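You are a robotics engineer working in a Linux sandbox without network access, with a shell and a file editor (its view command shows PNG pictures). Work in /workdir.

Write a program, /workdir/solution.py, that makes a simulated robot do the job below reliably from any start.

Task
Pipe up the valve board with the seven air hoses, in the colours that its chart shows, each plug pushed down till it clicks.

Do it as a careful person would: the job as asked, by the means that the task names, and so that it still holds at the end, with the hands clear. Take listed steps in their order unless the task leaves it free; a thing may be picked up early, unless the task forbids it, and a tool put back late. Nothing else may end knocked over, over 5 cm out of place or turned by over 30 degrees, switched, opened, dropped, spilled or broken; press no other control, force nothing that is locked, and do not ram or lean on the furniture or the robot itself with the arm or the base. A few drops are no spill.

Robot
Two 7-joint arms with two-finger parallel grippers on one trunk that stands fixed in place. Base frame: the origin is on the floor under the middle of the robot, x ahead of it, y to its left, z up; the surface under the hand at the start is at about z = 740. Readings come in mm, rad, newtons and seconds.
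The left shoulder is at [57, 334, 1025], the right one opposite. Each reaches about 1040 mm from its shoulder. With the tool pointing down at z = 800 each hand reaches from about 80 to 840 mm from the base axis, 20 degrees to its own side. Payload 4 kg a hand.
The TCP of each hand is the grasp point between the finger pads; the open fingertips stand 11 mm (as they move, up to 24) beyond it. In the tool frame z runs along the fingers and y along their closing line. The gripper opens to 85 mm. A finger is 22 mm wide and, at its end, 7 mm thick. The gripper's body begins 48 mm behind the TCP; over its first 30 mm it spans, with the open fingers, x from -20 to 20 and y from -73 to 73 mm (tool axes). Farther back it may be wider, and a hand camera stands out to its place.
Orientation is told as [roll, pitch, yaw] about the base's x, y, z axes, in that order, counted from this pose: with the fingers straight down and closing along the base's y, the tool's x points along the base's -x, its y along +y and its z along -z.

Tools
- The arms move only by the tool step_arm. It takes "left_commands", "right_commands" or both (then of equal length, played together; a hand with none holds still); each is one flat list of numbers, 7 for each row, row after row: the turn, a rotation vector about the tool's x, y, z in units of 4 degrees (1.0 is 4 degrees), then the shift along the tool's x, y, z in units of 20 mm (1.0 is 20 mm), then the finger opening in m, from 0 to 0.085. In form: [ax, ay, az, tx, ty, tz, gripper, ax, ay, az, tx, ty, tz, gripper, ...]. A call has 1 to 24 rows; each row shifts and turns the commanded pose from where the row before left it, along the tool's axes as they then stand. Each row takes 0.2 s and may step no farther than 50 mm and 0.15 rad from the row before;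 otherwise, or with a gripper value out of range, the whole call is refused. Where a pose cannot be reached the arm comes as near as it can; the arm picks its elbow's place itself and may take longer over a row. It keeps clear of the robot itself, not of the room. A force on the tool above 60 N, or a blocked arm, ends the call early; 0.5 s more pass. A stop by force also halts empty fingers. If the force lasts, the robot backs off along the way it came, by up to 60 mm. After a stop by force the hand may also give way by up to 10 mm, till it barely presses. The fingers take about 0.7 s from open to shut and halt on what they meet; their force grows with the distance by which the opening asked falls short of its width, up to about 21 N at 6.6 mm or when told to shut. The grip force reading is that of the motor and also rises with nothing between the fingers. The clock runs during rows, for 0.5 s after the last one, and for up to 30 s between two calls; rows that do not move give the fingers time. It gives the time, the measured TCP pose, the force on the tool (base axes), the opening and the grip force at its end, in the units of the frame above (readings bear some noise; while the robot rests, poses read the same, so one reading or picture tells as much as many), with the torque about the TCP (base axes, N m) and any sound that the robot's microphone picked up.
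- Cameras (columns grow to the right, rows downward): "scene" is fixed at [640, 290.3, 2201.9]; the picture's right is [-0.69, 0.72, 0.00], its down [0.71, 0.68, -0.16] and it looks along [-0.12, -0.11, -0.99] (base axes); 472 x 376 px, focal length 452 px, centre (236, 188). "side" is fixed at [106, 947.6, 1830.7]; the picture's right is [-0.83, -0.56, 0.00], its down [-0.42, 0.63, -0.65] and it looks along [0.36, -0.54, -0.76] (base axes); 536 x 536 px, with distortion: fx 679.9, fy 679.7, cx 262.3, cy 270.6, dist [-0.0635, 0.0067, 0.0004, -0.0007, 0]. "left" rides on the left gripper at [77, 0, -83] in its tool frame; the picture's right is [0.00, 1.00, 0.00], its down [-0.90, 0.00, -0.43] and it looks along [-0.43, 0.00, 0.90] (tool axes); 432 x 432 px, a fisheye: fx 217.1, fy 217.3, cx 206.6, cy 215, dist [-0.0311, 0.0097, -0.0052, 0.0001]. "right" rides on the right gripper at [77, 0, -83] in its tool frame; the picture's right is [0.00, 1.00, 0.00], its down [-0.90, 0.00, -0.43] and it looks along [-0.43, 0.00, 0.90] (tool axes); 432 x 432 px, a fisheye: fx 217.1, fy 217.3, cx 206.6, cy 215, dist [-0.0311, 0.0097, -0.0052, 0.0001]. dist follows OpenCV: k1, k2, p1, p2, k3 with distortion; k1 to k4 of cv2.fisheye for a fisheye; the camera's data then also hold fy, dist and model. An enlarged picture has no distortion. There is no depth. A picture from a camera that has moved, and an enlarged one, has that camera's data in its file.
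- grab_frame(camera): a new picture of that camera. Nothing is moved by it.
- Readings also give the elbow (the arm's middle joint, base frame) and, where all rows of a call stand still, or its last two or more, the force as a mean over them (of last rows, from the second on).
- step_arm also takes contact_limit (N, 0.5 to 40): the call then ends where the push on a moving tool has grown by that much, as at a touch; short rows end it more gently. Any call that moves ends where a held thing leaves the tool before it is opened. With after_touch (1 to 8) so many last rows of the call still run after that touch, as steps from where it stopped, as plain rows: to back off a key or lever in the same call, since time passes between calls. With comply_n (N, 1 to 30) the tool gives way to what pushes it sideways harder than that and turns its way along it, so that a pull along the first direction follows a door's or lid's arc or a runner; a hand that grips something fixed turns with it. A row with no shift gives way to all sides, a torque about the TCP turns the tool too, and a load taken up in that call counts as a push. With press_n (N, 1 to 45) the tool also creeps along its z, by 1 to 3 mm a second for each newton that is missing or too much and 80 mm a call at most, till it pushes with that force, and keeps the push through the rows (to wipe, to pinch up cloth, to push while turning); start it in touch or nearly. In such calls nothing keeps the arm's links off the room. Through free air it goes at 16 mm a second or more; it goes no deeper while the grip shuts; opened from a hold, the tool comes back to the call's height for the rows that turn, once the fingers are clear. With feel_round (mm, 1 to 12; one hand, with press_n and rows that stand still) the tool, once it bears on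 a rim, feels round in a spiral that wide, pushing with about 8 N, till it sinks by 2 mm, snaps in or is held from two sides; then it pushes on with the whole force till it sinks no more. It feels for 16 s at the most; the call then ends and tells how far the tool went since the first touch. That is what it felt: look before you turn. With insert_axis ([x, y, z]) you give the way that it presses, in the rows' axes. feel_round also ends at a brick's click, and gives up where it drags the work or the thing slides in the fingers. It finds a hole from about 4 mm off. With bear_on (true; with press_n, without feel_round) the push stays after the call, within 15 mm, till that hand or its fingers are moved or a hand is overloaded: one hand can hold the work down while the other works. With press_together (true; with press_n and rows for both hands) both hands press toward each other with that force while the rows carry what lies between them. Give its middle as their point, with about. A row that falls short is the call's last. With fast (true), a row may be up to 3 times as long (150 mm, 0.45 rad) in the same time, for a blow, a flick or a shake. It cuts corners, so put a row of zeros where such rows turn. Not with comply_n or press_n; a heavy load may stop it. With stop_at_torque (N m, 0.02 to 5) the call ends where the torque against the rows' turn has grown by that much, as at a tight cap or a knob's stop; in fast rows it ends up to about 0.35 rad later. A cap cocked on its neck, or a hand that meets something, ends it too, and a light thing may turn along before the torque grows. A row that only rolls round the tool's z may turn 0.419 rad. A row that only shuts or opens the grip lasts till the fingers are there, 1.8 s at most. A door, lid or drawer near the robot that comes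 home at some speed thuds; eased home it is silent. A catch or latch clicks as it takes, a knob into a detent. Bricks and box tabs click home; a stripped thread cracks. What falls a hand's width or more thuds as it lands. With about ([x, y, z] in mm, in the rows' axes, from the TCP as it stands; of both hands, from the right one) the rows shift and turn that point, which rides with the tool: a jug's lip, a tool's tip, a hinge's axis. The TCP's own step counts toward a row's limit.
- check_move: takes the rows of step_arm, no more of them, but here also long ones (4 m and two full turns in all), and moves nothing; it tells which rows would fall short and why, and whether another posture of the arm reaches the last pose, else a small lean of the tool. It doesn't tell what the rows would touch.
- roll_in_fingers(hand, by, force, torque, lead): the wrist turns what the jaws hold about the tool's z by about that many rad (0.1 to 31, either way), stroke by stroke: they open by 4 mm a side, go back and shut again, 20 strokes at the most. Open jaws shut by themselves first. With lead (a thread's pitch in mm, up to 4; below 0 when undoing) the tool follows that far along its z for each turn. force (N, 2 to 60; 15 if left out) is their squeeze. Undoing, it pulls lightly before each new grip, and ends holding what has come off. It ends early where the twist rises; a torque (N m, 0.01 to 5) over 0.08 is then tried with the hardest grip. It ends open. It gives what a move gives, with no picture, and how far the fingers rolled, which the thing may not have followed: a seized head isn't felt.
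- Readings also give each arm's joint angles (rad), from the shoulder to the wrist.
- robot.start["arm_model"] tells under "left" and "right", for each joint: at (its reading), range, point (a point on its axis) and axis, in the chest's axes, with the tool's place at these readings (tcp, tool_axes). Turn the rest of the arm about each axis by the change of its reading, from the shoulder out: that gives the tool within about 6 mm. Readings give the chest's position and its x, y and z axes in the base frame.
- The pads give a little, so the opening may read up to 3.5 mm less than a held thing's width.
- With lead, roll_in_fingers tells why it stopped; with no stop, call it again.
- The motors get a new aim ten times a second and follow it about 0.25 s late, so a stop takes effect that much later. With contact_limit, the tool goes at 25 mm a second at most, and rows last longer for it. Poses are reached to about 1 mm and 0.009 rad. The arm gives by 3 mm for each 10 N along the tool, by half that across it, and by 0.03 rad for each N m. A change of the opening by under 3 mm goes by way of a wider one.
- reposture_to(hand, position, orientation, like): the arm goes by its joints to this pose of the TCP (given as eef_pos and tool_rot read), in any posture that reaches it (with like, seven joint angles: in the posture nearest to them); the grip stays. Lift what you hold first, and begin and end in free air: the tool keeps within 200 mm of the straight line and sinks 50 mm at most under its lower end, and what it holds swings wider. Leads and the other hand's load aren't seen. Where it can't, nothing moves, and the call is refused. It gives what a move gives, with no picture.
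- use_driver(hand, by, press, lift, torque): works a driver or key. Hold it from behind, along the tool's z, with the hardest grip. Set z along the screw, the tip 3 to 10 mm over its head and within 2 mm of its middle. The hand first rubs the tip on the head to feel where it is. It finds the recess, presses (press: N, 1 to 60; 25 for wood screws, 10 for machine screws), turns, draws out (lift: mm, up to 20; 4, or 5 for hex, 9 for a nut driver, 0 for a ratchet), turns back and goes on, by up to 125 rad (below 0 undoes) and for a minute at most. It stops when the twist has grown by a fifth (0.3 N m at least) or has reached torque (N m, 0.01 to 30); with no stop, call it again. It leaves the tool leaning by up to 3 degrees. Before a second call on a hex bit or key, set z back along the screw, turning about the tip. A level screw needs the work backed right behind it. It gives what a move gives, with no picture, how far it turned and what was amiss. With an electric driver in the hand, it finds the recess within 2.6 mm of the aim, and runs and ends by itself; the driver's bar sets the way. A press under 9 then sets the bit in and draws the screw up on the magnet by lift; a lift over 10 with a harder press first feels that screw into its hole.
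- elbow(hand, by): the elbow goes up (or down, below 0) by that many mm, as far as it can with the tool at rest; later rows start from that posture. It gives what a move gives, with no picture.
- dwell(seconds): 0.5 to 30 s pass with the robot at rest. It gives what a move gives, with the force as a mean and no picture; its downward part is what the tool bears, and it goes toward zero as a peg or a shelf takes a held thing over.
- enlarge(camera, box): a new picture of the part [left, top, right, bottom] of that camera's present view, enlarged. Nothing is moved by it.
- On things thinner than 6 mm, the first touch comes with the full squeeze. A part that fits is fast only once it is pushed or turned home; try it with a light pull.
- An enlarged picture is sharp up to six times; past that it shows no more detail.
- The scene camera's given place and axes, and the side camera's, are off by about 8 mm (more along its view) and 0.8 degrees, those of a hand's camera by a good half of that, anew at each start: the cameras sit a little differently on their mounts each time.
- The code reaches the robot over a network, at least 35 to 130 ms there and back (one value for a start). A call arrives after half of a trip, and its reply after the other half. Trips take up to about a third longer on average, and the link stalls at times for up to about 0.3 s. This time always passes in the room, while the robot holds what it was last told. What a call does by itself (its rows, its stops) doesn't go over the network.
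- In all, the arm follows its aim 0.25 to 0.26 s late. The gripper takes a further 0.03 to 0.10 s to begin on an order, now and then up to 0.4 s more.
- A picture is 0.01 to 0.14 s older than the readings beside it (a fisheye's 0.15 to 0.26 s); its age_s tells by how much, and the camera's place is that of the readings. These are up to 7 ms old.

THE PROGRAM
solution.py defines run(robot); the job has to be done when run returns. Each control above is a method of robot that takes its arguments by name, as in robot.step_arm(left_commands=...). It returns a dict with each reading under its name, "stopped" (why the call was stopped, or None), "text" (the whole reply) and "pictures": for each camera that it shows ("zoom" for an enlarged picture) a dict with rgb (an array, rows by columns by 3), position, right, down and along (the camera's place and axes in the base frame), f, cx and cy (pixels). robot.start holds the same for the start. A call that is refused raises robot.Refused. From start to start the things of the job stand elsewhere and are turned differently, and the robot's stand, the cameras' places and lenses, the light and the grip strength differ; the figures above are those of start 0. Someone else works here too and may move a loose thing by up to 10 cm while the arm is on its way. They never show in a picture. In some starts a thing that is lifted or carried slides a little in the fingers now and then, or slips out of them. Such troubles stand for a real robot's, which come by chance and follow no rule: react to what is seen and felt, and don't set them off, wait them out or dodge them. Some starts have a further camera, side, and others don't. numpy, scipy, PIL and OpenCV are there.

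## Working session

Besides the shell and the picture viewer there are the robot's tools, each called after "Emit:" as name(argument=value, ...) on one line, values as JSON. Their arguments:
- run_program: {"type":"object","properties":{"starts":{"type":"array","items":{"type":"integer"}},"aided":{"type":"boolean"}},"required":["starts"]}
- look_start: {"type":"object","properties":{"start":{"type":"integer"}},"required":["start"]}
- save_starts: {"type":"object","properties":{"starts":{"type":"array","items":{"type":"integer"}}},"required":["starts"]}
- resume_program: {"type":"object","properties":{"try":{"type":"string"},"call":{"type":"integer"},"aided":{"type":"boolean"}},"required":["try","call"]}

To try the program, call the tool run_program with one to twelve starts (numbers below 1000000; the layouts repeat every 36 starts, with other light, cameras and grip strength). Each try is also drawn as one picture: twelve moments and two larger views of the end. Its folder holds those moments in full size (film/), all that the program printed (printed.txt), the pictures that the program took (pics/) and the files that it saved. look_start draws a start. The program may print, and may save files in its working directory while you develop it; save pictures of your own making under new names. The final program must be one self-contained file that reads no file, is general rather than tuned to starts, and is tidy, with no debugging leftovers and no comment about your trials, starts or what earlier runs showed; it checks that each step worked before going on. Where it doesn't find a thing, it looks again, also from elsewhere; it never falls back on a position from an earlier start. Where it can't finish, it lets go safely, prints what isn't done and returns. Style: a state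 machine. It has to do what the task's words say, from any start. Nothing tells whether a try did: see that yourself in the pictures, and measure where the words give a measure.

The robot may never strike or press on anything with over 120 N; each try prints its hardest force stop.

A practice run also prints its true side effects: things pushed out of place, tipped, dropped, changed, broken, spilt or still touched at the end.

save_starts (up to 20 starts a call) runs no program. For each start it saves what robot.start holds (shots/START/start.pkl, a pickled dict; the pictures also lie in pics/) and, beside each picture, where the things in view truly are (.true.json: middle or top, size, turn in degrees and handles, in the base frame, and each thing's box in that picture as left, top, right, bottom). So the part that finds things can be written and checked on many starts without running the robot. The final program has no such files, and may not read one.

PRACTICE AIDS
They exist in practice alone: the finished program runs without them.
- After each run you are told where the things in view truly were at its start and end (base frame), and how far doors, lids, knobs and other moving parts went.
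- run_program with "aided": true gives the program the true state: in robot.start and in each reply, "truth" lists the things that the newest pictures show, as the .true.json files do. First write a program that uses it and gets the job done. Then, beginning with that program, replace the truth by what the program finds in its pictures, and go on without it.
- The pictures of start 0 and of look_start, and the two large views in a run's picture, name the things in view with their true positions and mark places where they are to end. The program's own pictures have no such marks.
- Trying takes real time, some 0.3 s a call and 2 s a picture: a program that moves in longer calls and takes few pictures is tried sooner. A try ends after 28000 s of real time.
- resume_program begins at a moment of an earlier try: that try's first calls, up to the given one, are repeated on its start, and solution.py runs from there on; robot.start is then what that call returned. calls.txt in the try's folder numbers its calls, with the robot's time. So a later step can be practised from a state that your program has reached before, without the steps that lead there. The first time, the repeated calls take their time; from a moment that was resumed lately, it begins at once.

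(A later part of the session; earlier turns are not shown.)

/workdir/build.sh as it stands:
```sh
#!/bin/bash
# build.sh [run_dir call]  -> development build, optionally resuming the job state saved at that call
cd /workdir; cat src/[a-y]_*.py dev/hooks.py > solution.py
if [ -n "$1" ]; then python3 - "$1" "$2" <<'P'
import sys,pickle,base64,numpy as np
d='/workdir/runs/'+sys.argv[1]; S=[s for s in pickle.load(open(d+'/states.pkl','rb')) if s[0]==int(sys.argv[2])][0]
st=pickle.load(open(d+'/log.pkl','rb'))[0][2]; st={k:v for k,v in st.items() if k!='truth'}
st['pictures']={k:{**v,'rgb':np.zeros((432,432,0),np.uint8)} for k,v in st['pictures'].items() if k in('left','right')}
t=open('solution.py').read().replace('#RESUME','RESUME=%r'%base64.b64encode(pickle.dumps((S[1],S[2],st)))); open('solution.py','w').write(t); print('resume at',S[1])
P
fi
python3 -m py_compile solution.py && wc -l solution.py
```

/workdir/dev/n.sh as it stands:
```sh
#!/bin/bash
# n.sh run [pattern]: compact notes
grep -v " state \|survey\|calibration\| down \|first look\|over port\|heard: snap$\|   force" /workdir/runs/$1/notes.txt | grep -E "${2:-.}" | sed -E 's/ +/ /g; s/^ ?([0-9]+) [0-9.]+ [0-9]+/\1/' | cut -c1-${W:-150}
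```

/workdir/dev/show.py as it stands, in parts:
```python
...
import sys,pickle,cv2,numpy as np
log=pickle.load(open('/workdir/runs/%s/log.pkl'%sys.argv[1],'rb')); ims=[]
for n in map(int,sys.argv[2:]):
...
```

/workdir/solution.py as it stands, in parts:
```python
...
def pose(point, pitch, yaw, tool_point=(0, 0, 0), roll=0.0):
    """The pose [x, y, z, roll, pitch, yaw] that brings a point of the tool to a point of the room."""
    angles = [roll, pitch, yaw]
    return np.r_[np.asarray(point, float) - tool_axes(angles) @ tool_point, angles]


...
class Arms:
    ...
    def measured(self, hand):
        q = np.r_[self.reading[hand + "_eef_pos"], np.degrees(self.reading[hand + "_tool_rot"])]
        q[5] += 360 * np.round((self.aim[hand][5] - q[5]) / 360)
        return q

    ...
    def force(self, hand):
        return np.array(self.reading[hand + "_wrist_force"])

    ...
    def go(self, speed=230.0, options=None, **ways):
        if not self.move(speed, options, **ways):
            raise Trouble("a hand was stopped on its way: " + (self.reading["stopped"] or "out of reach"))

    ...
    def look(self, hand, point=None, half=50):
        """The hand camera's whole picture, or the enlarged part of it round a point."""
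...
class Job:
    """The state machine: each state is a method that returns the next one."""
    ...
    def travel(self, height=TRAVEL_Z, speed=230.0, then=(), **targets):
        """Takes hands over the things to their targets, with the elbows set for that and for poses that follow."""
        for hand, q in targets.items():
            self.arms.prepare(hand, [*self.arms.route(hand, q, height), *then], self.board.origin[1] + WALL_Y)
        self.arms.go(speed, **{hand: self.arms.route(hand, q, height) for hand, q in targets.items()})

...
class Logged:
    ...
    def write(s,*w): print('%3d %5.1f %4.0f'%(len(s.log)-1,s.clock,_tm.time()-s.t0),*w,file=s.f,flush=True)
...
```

```bash
cd /workdir; dev/n.sh 016_start13 | grep -v "in hand\|taken" | tail -n +9; echo; dev/n.sh 016_start0 | tail -22; echo; dev/n.sh 016_start7 | head -16
```

```text
71 elbow right [134.1 68. 2. 174.8 195.3 207.8 216.7 221.1 220.4]
74 second look <white [ 662.3 -177.6 746.5] az73 dip0 s0.93>
86 pushed [3.4 0. 1.9] [-2.8 -0.5 1.1]
93 pushed [ 1.4 -0.4 -1.2] heard: snap [-0.5 0.6 0.5]
97 way RAM BACK 120.0 <white [ 606.8 -151.6 746.5] az-160 dip0 s1.02> right 0 hand over -90
101 second look <white [ 604.5 -154.1 744.3] az-161 dip-2 s0.87>
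114 taker sees <white [535.3 -58.9 921.8] az-87 dip63 s0.52>
127 pushed [ 0.3 0.3 -0.1] heard: snap [-0.1 0. 0.9]
132 way 1B 0.0 <white [609.5 296.2 746.5] az-90 dip0 s0.90 M180> left 0 insert 0
134 second look <white [609.5 296.1 746.5] az-91 dip-0 s0.94>
147 pushed [ 0.6 -0.4 -1.1] heard: snap [0.7 0. 0.2]
151 way SLIDE BACK 120.0 <white [562.9 291.7 746.5] az150 dip-0 s1.10> left 0 hand over 90
155 second look <white [562.3 292. 747. ] az150 dip12 s0.89>
167 taker sees <white [534.1 220.4 924.2] az94 dip65 s0.79>
179 pushed [ 0. -0.2 -0.2] heard: snap [-3.1 -1.1 1.2]
184 way 3A 0.0 <blue [ 523.5 -194.6 746.5] az60 dip-0 s0.62 M-180> right 0 insert 0
184 elbow right [ 61.6 48.1 37.3 27.7 18.2 7.8 6. 80. 174.7 265.9 262.9 261.2 259. ]
189 second look <blue [ 524.7 -196. 746.5] az59 dip0 s0.99> | T-e [-0.8 -0.2 -0.5] tilt 90/90
196 elbow right [115.1 152.6 156.2 145.6 134.3 176.5 211. 46.4 2. ]
204 pushed [ 1.8 -0.2 -0.7] heard: snap [ 1.7 -1.4 -0.3]
208 way CLAMP OUT 120.0 <blue [ 423.2 -145.8 746.5] az170 dip-0 s0.61> right 0 hand over -90
212 second look <blue [ 425.5 -148.6 747.6] az169 dip1 s0.83> | T-e [ 0.2 0.8 -0.9] tilt 90/89
225 taker sees <blue [493.7 -59.7 925.2] az-91 dip56 s0.60> | T-e [ 0.2 -0.7 0.3] tilt 34/34
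239 pushed [-0.4 0.2 0. ] heard: snap [-1.7 -0.3 1.5]
244 way 1A 7.0 <blue [540.5 326.2 746.5] az-90 dip0 s0.68 M172> left 0 insert 0
246 second look <blue [539.2 325.6 746.5] az-94 dip-0 s1.00> | T-e [ 0.1 -0.1 -0.5] tilt 90/90
259 pushed [ 4.8 -2.1 8.9] [-0.4 0.2 -0.5]
266 pushed [10.3 -0.4 2.5] [0.7 1.2 2.1]
269 TROUBLE the plug did not click into 1A

63 way RAM OUT 122.0 <blue [639.8 313.7 746.5] az70 dip-0 s0.58> left 0 hand over 90
67 second look <blue [639.1 312.4 752.5] az62 dip19 s0.84> | T-e [-1. 0.1 -2.2] tilt 71/71
74 in hand left <blue [15.1 -0. 18.1] az180 dip-19 sl-71 s0.00> | T-e [-0.5 -0.6 3.2] tilt 72/71
74 elbow right [11.9 20.4 31.2 43.1 54.8 65.8 76.2 9.2 9.9 13.2 18.3 24.9 32.7]
81 taker sees <blue [586.2 190.5 924.1] az94 dip68 s0.29> | T-e [-0.5 -1.1 -0.7] tilt 21/22
85 taken 12.7 [-0.5 -0.7 -0.3] [-0.2 0.1 0.2]
89 in hand right <blue [ 7.8 -0. 32.8] az-0 dip-60 sl30 s0.00> | T-e [ 1.9 -0.4 0. ] tilt 22/22
91 in hand right <blue [ 7.8 -0. 32.8] az-0 dip-60 sl30 s0.00> | T-e [1.6 0.1 0.2] tilt 0/0
94 pushed [-0.3 1.2 0.4] heard: snap [-4.2 -5.8 16.4]
99 way 2B 162.0 <white [ 739.4 -129.2 746.5] az130 dip-0 s1.02 M172> right -6 hand over 0
103 second look <white [ 739. -128.2 747.5] az127 dip3 s0.81>
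110 in hand right <white [12. -0. 19.4] az180 dip-3 sl-87 s0.00>
112 elbow right [152.7 98.6 34.4 3. 190.9 215.9 231.8 241.2 245.7 246.4]
119 taker sees <white [543.1 -49.7 923.1] az-100 dip58 s0.47>
123 taken 13.5 [-1. 0.9 0.5] [ 1.9 -0.3 0.3]
127 in hand left <white [ 7.2 -0. 33.4] az0 dip-60 sl30 s0.00>
130 in hand left <white [ 7.2 -0. 33.4] az0 dip-60 sl30 s0.00>
133 pushed [3.1 0.1 4.7] [0.3 0.8 0.5]
136 in hand left <white [ 7.2 -0. 33.4] az0 dip-60 sl30 s0.00>
139 pushed [ 2.7 -0. 3.5] [ 0.9 0.5 -0.7]
142 in hand left <white [ 7.2 -0. 33.4] az0 dip-60 sl30 s0.00>
142 TROUBLE the plug did not click into 2B

16 way 2A 30.0 <blue [644.8 336.9 746.5] az-90 dip0 s0.62 M186> left 0 insert 0
18 second look <blue [645. 337.4 746.5] az-89 dip-0 s1.00> | T-e [ 0.2 0.1 -0.5] tilt 90/90
25 in hand left <blue [ 1.3 -0. 36.7] az0 dip-60 sl30 s0.00> | T-e [ 0.3 0.3 -0.8] tilt 90/90
27 in hand left <blue [ 1.3 -0. 36.7] az0 dip-60 sl30 s0.00> | T-e [ 0.4 -0. -0.8] tilt 1/0
31 pushed [ 3.6 -0.5 -2.9] heard: snap [-3.6 2.2 16.9]
35 way RAM OUT 120.0 <blue [574.3 313.6 746.5] az130 dip-0 s0.68> left 0 hand over 90
39 second look <blue [574.8 313.6 747.7] az122 dip16 s0.92> | T-e [ 0.4 -0.2 -2. ] tilt 75/74
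44 TROUBLE the plug is not in the fingers
48 way RAM OUT 120.0 <blue [574.3 313.6 746.5] az130 dip-0 s0.73> left 0 hand over 90
52 second look <blue [574.7 312.9 748.1] az122 dip17 s0.95> | T-e [ 0.5 0.5 -2.4] tilt 75/73
55 TROUBLE the plug is not in the fingers
59 way RAM OUT 120.0 <blue [574.3 313.6 746.5] az130 dip-0 s0.69> left 0 hand over 90
63 second look <blue [574.9 314.1 746.1] az122 dip14 s0.95> | T-e [ 0.3 -0.6 0.1] tilt 75/76
67 TROUBLE the plug is not in the fingers
71 way RAM OUT 120.0 <blue [575.8 312.1 746.5] az130 dip-0 s0.69> left 0 hand over 90
75 second look <blue [575.2 313.9 747.2] az122 dip16 s0.95> | T-e [-0. -0.5 -1.4] tilt 75/74
```

View /workdir/runs/016_start13/film.png

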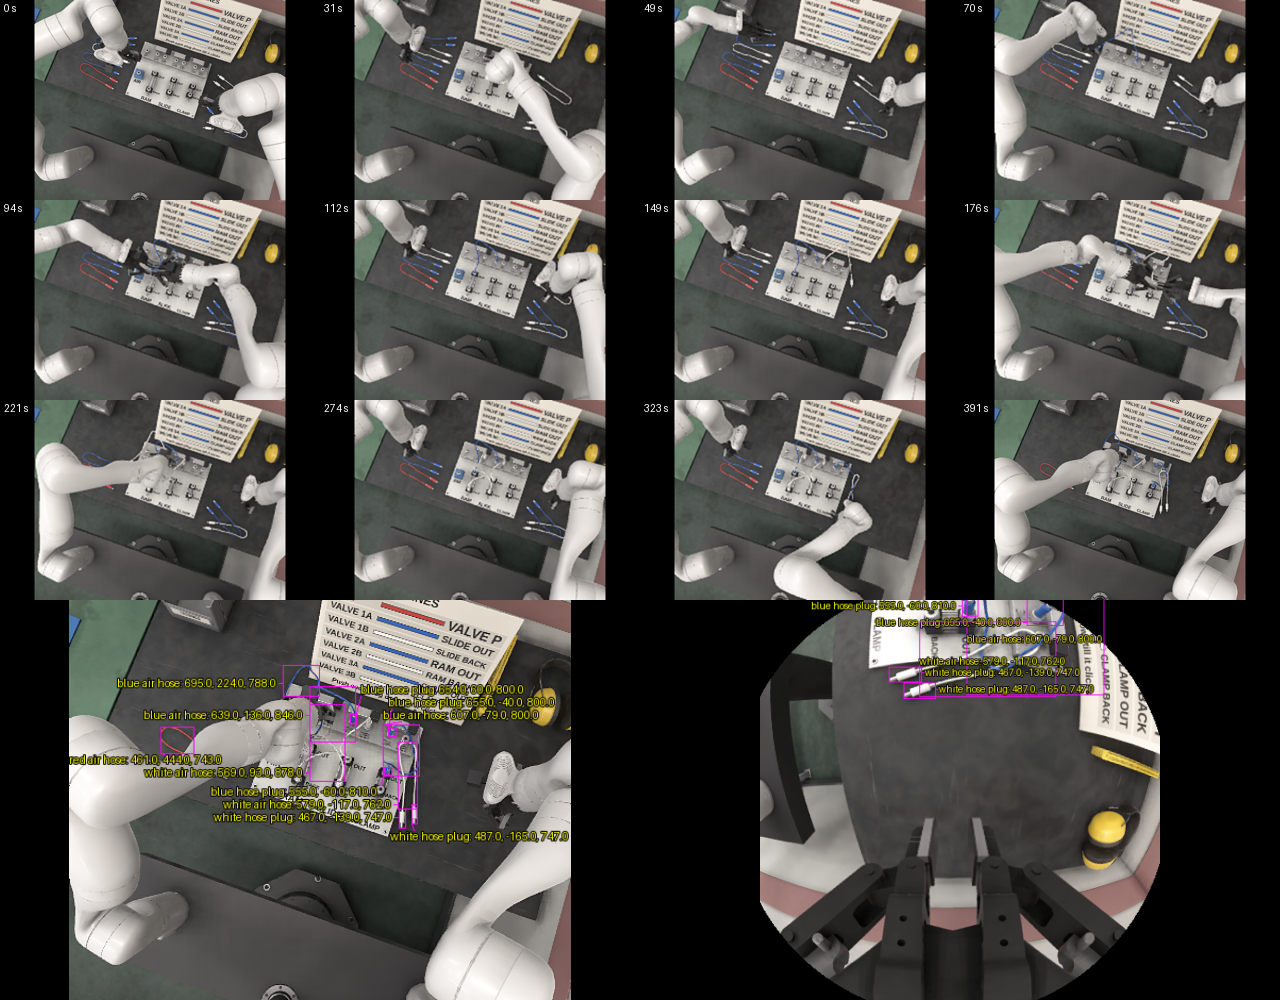

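```bash
cd /workdir; sed -E 's/ +/ /g' runs/016_start13/notes.txt | awk '($1>=74 && $1<=93)||($1>=246)' | grep -v state | cut -d' ' -f1,2,4- | cut -c1-140; sed -E 's/ +/ /g' runs/016_start7/notes.txt | grep " down" | cut -c1-140;  cd dev; python3 - <<'E'
import pickle,cv2,numpy as np
ims=[]
for run,lo,hi in (('016_start13',80,90),('016_start13',252,269),('016_start7',39,39),('016_start0',117,142)):
    log=pickle.load(open('../runs/%s/log.pkl'%run,'rb'))
    for n in range(lo,hi+1):
        if log[n][2]['pictures']:
            im=cv2.resize(list(log[n][2]['pictures'].values())[0]['rgb'],(256,256),interpolation=cv2.INTER_AREA).copy(); cv2.putText(im,run[9:]+':'+str(n),(4,16),0,0.6,(255,255,0),2); ims.append(im)
c=6
while len(ims)%c: ims.append(np.zeros_like(ims[0]))
cv2.imwrite('/workdir/v/m.png',np.vstack([np.hstack(ims[i:i+c]) for i in range(0,len(ims),c)])[...,::-1])
E
```

```text
 74 112 second look <white [ 662.3 -177.6 746.5] az73 dip0 s0.93>
 77 113 down [ 653. -208. 762.7 0. 60. -107.1] [ 0. 1.3 0.1 0. -0.1 0. ] [0.2 0.1 0.8] False
 80 116 in hand right <white [ 1.3 0. 34.7] az0 dip-60 sl30 s0.00>
 82 123 in hand right <white [ 1.3 0. 34.7] az0 dip-60 sl30 s0.00>
 85 126 over port 2B 0 [ 0.4 0. -0.8]
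 86 128 pushed [3.4 0. 1.9] [-2.8 -0.5 1.1]
 89 131 in hand right <white [ 1.3 0. 34.7] az0 dip-60 sl30 s0.00>
 92 134 over port 2B 0 [-0.2 -0.6 0.3]
 93 136 >> heard: snap
 93 136 pushed [ 1.4 -0.4 -1.2] heard: snap [-0.5 0.6 0.5]
246 367.3 second look <blue [539.2 325.6 746.5] az-94 dip-0 s1.00> | T-e [ 0.1 -0.1 -0.5] tilt 90/90
250 371.2 down [541.2 357.3 762.7 0. 60. 86.4] [ 0.5 0.3 0.3 -0.5 0.1 -0.6] [ 0.4 0.3 -0.9] False
253 373.7 in hand left <blue [ 1.6 0. 36.4] az-0 dip-60 sl30 s0.00> | T-e [ 0.3 -0.5 -0.1] tilt 90/90
255 378.7 in hand left <blue [ 1.6 0. 36.4] az-0 dip-60 sl30 s0.00> | T-e [ 0.1 -1.2 -1.6] tilt 3/0
258 381.3 over port 1A 0 [-0.2 -0.4 0.3]
259 383.3 pushed [ 4.8 -2.1 8.9] [-0.4 0.2 -0.5]
262 384.6 in hand left <blue [ 1.6 0. 36.4] az-0 dip-60 sl30 s0.00> | T-e [-0.8 -0.3 -3.6] tilt 11/0
265 387.1 over port 1A 0 [-0.3 0.6 -0.6]
266 389.5 pushed [10.3 -0.4 2.5] [0.7 1.2 2.1]
269 391.0 in hand left <blue [ 1.6 0. 36.4] az-0 dip-60 sl30 s0.00> | T-e [-1.6 -0.4 -5.3] tilt 35/0
269 391.0 TROUBLE the plug did not click into 1A
 22 42.9 30 down [644.5 369.2 762.7 0. 60. 90.9] [ 0.6 0.6 0.9 0. -0. -0. ] [0. 0.3 0. ] False
 43 70.4 60 down [567.5 325.6 764.8 0. 0. 121.6] [-0.5 -0.2 12.4 0.1 0. -0.1] [-0.1 -0.7 0.6] True
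 54 83.3 70 down [567.3 325. 764.8 0. 0. 121.5] [ 0.9 -0. 11.8 -0.2 0.2 0.3] [-0.5 0.3 0.1] True
 66 96.5 81 down [567.8 325.3 764.8 0. 0. 121.8] [ 0.1 0.1 12.2 0.1 0.2 0.3] [-0.6 0.1 0.6] True
 79 110.7 92 down [568. 325.7 764.8 0. 0. 121.6] [ 0.3 0.4 12.1 -0.1 0.2 -0.4] [-0.2 -0.9 1.7] True
 92 124.4 103 down [567.5 325.5 764.8 0. 0. 121.5] [ 0.7 0. 12.1 -0.3 -0.1 -0.2] [ 0.7 -0.8 1.2] True
```

View /workdir/v/m.png

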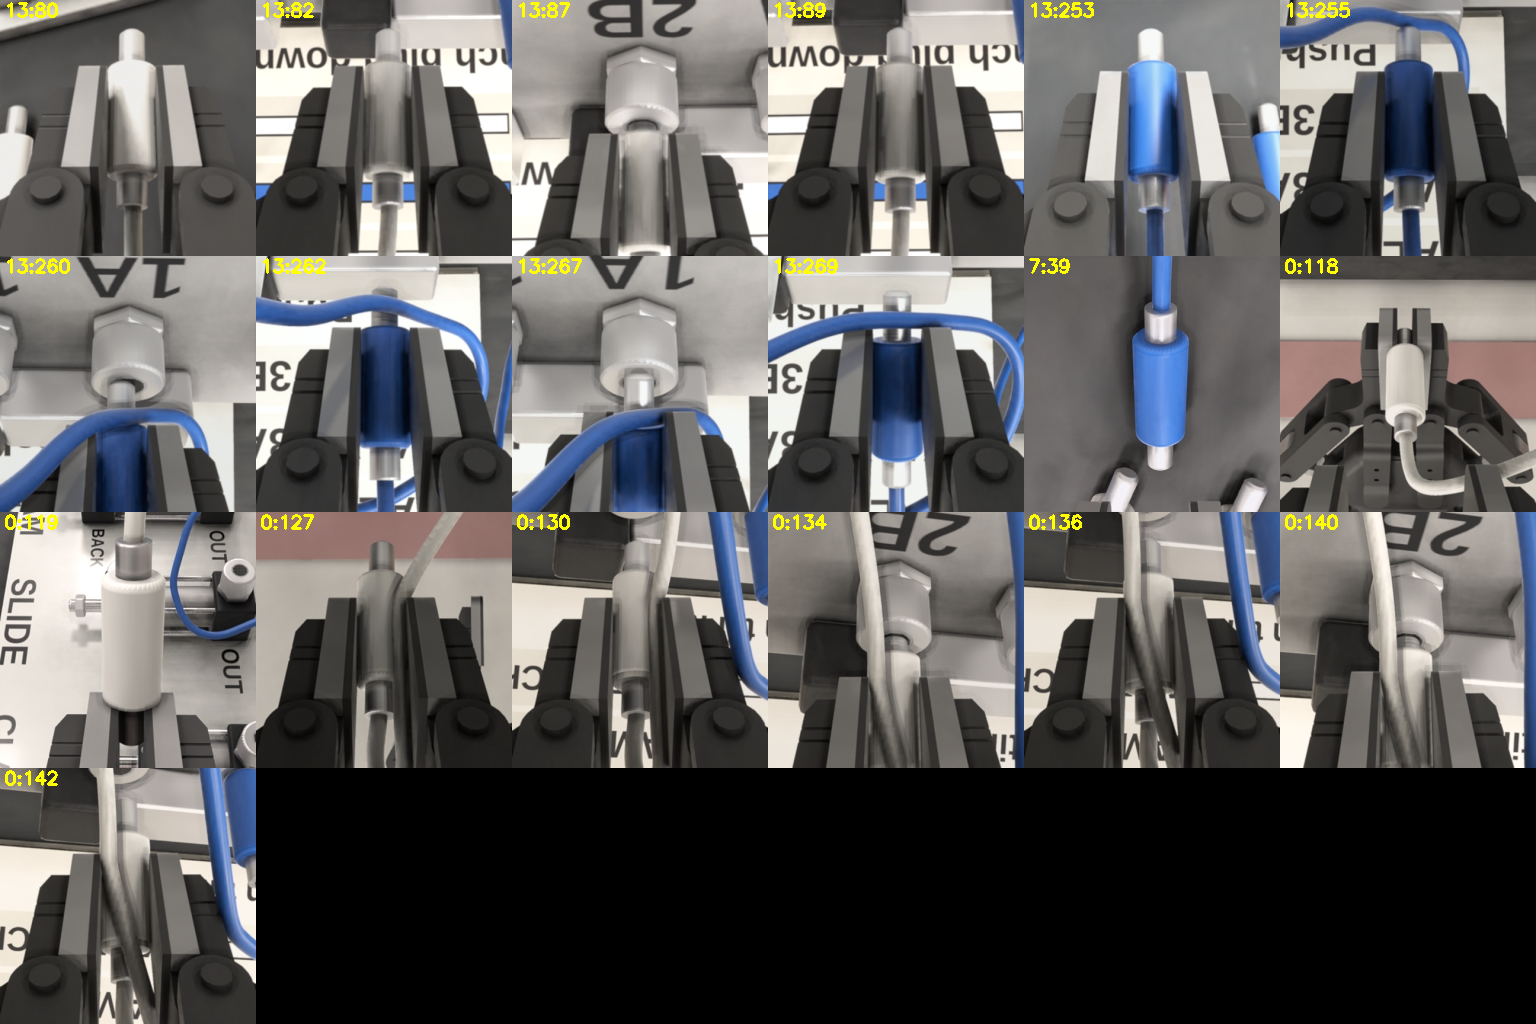

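```bash
cd /workdir; grep "state" runs/016_start7/notes.txt | head -8 | tr '\n' ';'; cat > dev/x1.py <<'E'

def _x(self):
    arms=self.arms; R=self.robot
    def rep(tag):
        v=arms.look('right'); q=arms.measured('left')
        R.write(tag,q,arms.force('left'),[(t['centre'],t['tilt'],t['yaw']) for t in R.truth if t['name']=='blue hose plug' and t['centre'][1]>0 and t['centre'][0]>490])
    self.travel(right=pose([480,-60,960],75,-100))
    q=arms.aim['left'].copy()
    for z in (900,1000,1100,1200):
        q[2]=z; q[0]=600; arms.go(120,left=q.copy()); R.dwell(seconds=1); rep('lift')
    rep('again')
    q=pose([560,330,1170],20,90); arms.go(120,left=q); R.dwell(seconds=1); rep('p20')
    q=pose([540,330,1130],-30,90); arms.go(120,left=q); R.dwell(seconds=1); rep('p-30')
    q=pose([540,330,1130],-30,0); arms.go(120,left=q); R.dwell(seconds=1); rep('y0')
    R.grab_frame(camera='scene')
Job.insert=_x
E
sed -i 's#^python3 -m py_compile#[ -n "$3" ] \&\& cat dev/$3.py >> solution.py\npython3 -m py_compile#' build.sh; ./build.sh 016_start7 25 x1; python3 - <<'E'
import json,glob,cv2,numpy as np,pickle
cnt=0
for i in range(36):
    H={}
    for f in glob.glob('/workdir/shots/%d/pics/*.true.json'%i):
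        T=json.load(open(f)); T=T if isinstance(T,list) else T.get('things',T)
        for t in T:
            if 'air hose' in t['name']: H[tuple(t['centre'])]=t
    H=list(H.values()); out=[]
    for a in range(len(H)):
        for b in range(a):
            A,B=(cv2.convexHull(np.array(H[k]['corners'],np.float32)[:,:2]) for k in (a,b))
            s=cv2.intersectConvexConvex(A,B)[0]
            if s>50: out.append(('L' if H[a]['centre'][1]>0 else 'R')+H[a]['name'][0]+H[b]['name'][0])
    if out: print(i,out,end='; '); cnt+=1
print(cnt)
E
```

```text
  0   0.0    0 state locate_board;  1   3.8    2 state calibrate; 15  35.3   23 state next_plug; 15  35.3   23 state find_plug; 16  35.3   25 state approach_body; 18  39.2   28 state pick; 25  45.3   33 state insert; 31  55.1   47 state release;resume at insert
1228 solution.pyTraceback (most recent call last):
  File "<stdin>", line 12, in <module>
  File "<stdin>", line 12, in <genexpr>
cv2.error: OpenCV(4.12.0) /io/opencv/modules/imgproc/src/convhull.cpp:143: error: (-215:Assertion failed) total >= 0 && (depth == CV_32F || depth == CV_32S) in function 'convexHull'
```

Emit:
resume_program(try="016_start7", call=25, aided=true)

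```text
start 7: the program ran to its end; ended at 78 s after 25 calls; force stops 0; side effects: ah blue5 b is still touched; picture: runs/017_start7/film.png
truly, at the start (base frame, mm): red air hose middle [308.0, 390.0, 743.0]; red hose plug middle [333.0, 280.0, 746.0], turned -157.0 degrees; red hose plug middle [370.0, 295.0, 746.0], turned -157.0 degrees; blue air hose middle [505.0, 421.0, 745.0]; blue hose plug middle [450.0, 323.0, 746.0], turned -23.0 degrees; blue hose plug middle [479.0, 311.0, 746.0], turned -20.0 degrees; blue air hose middle [533.0, -282.0, 743.0]; blue hose plug middle [483.0, -180.0, 746.0], turned -164.0 degrees; blue hose plug middle [521.0, -169.0, 746.0], turned 16.0 degrees; blue air hose middle [623.0, 460.0, 743.0]; blue hose plug middle [605.0, 348.0, 746.0], turned -180.0 degrees; blue hose plug middle [645.0, 349.0, 746.0], turned 1.0 degrees; white air hose middle [348.0, -307.0, 743.0]; white hose plug middle [344.0, -193.0, 746.0], turned 171.0 degrees; white hose plug middle [384.0, -199.0, 746.0], turned 171.0 degrees; white air hose middle [526.0, 451.0, 745.0]
truly, at the end (base frame, mm): red air hose middle [308.0, 390.0, 743.0]; red hose plug middle [333.0, 280.0, 746.0], turned -157.0 degrees; red hose plug middle [370.0, 295.0, 746.0], turned -157.0 degrees; blue air hose middle [505.0, 421.0, 745.0]; blue hose plug middle [450.0, 323.0, 746.0], turned -23.0 degrees; blue hose plug middle [479.0, 311.0, 746.0], turned -20.0 degrees; blue air hose middle [533.0, -282.0, 743.0]; blue hose plug middle [483.0, -180.0, 746.0], turned -164.0 degrees; blue hose plug middle [521.0, -169.0, 746.0], turned 16.0 degrees; blue air hose middle [594.0, 321.0, 1003.0]; blue hose plug middle [599.0, 334.0, 806.0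], turned 8.0 degrees; blue hose plug middle [557.0, 330.0, 1110.0], turned 176.0 degrees; white air hose middle [348.0, -307.0, 743.0]; white hose plug middle [344.0, -193.0, 746.0], turned 171.0 degrees; white hose plug middle [384.0, -199.0, 746.0], turned 171.0 degrees; white air hose middle [526.0, 451.0, 745.0]
```

```bash
cd /workdir; cut -c16-220 runs/017_start7/notes.txt; cd dev; cat > pics.py <<'E'
# pics.py size cols run:lo-hi ... : all pictures in those call ranges
import pickle,cv2,numpy as np,sys
size,c=int(sys.argv[1]),int(sys.argv[2]); ims=[]
for a in sys.argv[3:]:
    run,rs=a.split(':'); log=pickle.load(open('/workdir/runs/%s/log.pkl'%run,'rb'))
    for r in rs.split(','):
        lo,hi=(list(map(int,r.split('-')))*2)[:2]
        for n in range(lo,min(hi+1,len(log))):
            if log[n][2]['pictures']:
                im=cv2.resize(list(log[n][2]['pictures'].values())[0]['rgb'],(size,size),interpolation=cv2.INTER_AREA).copy(); cv2.putText(im,run[9:]+':'+str(n),(4,16),0,0.6,(255,255,0),2); ims.append(im)
c=min(c,len(ims))
while len(ims)%c: ims.append(np.zeros_like(ims[0]))
cv2.imwrite('/workdir/v/m.png',np.vstack([np.hstack(ims[i:i+c]) for i in range(0,len(ims),c)])[...,::-1])
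E
python3 pics.py 380 4 017_start7:1-24; python3 - <<'E'
import json,glob,cv2,numpy as np,pickle
cnt=0
for i in range(36):
    H={}
    for f in glob.glob('/workdir/shots/%d/pics/*.true.json'%i):
        T=json.load(open(f)); T=T if isinstance(T,list) else T.get('things',T)
        for t in T:
            if 'air hose' in t['name']: H[tuple(t['centre'])]=t
    H=list(H.values()); out=[]
    for a in range(len(H)):
        for b in range(a):
            A,B=(cv2.convexHull(np.ascontiguousarray(np.array(H[k]['corners'],np.float32)[:,:2])) for k in (a,b))
            s=cv2.intersectConvexConvex(A,B)[0]
            if s>50: out.append(('L' if H[a]['centre'][1]>0 else 'R')+H[a]['name'][0]+H[b]['name'][0])
    if out: print(i,*out,end='; '); cnt+=1
print(cnt)
E
```

```text
state _x
elbow right [185.6  92.4   2.  198.6 204.  208.5 213.2 216.8 210.6]
lift [600.1 369.6 900.3   0.1  60.   91.2] [-0.3 -0.2  0.3] [([596.0, 347.0, 747.0], 90, -171.0), ([601.0, 349.0, 884.0], 90, 175.0)]
lift [ 599.9  368.8 1000.6    0.1   60.    91.2] [ 1.1 -0.5  0.7] [([587.0, 340.0, 749.0], 75, -168.0), ([600.0, 349.0, 984.0], 90, 175.0)]
lift [ 599.6  369.6 1099.6    0.1   60.    91.1] [-1.  -0.1 -0.3] [([586.0, 414.0, 763.0], 18, 134.0), ([600.0, 349.0, 1083.0], 90, 175.0)]
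lift [ 600.4  368.9 1199.7    0.1   60.    91.2] [ 0.7  0.3 -0.8] [([592.0, 418.0, 829.0], 3, 101.0), ([601.0, 349.0, 1183.0], 90, 174.0)]
again [ 600.4  368.9 1199.7    0.1   60.    91.2] [ 0.7  0.3 -0.8] [([593.0, 419.0, 829.0], 3, 101.0), ([601.0, 349.0, 1183.0], 90, 174.0)]
p20 [ 561.3  331.8 1170.5   -0.4   20.    90. ] [-0.6 -0.2 -0.2] [([556.0, 396.0, 820.0], 3, 101.0), ([561.0, 326.0, 1145.0], 51, -94.0)]
p-30 [ 540.7  330.1 1130.7    0.1  -30.    90.1] [-0.3  0.2 -0.4] [([530.0, 392.0, 809.0], 3, 99.0), ([541.0, 346.0, 1110.0], 2, -95.0)]
y0 [ 540.6  330.4 1130.4   -0.2  -30.3    0.2] [-0.2  0.7 -0.4] [([599.0, 334.0, 806.0], 2, 8.0), ([557.0, 330.0, 1110.0], 2, 176.0)]
7 Lwb; 9 Lwr; 13 Rwb; 14 Lbr; 15 Lbr; 17 Lwb; 20 Lwb; 24 Lbr; 26 Lbr; 27 Lbr; 28 Lwb; 31 Rwb; 32 Lwb; 13
```

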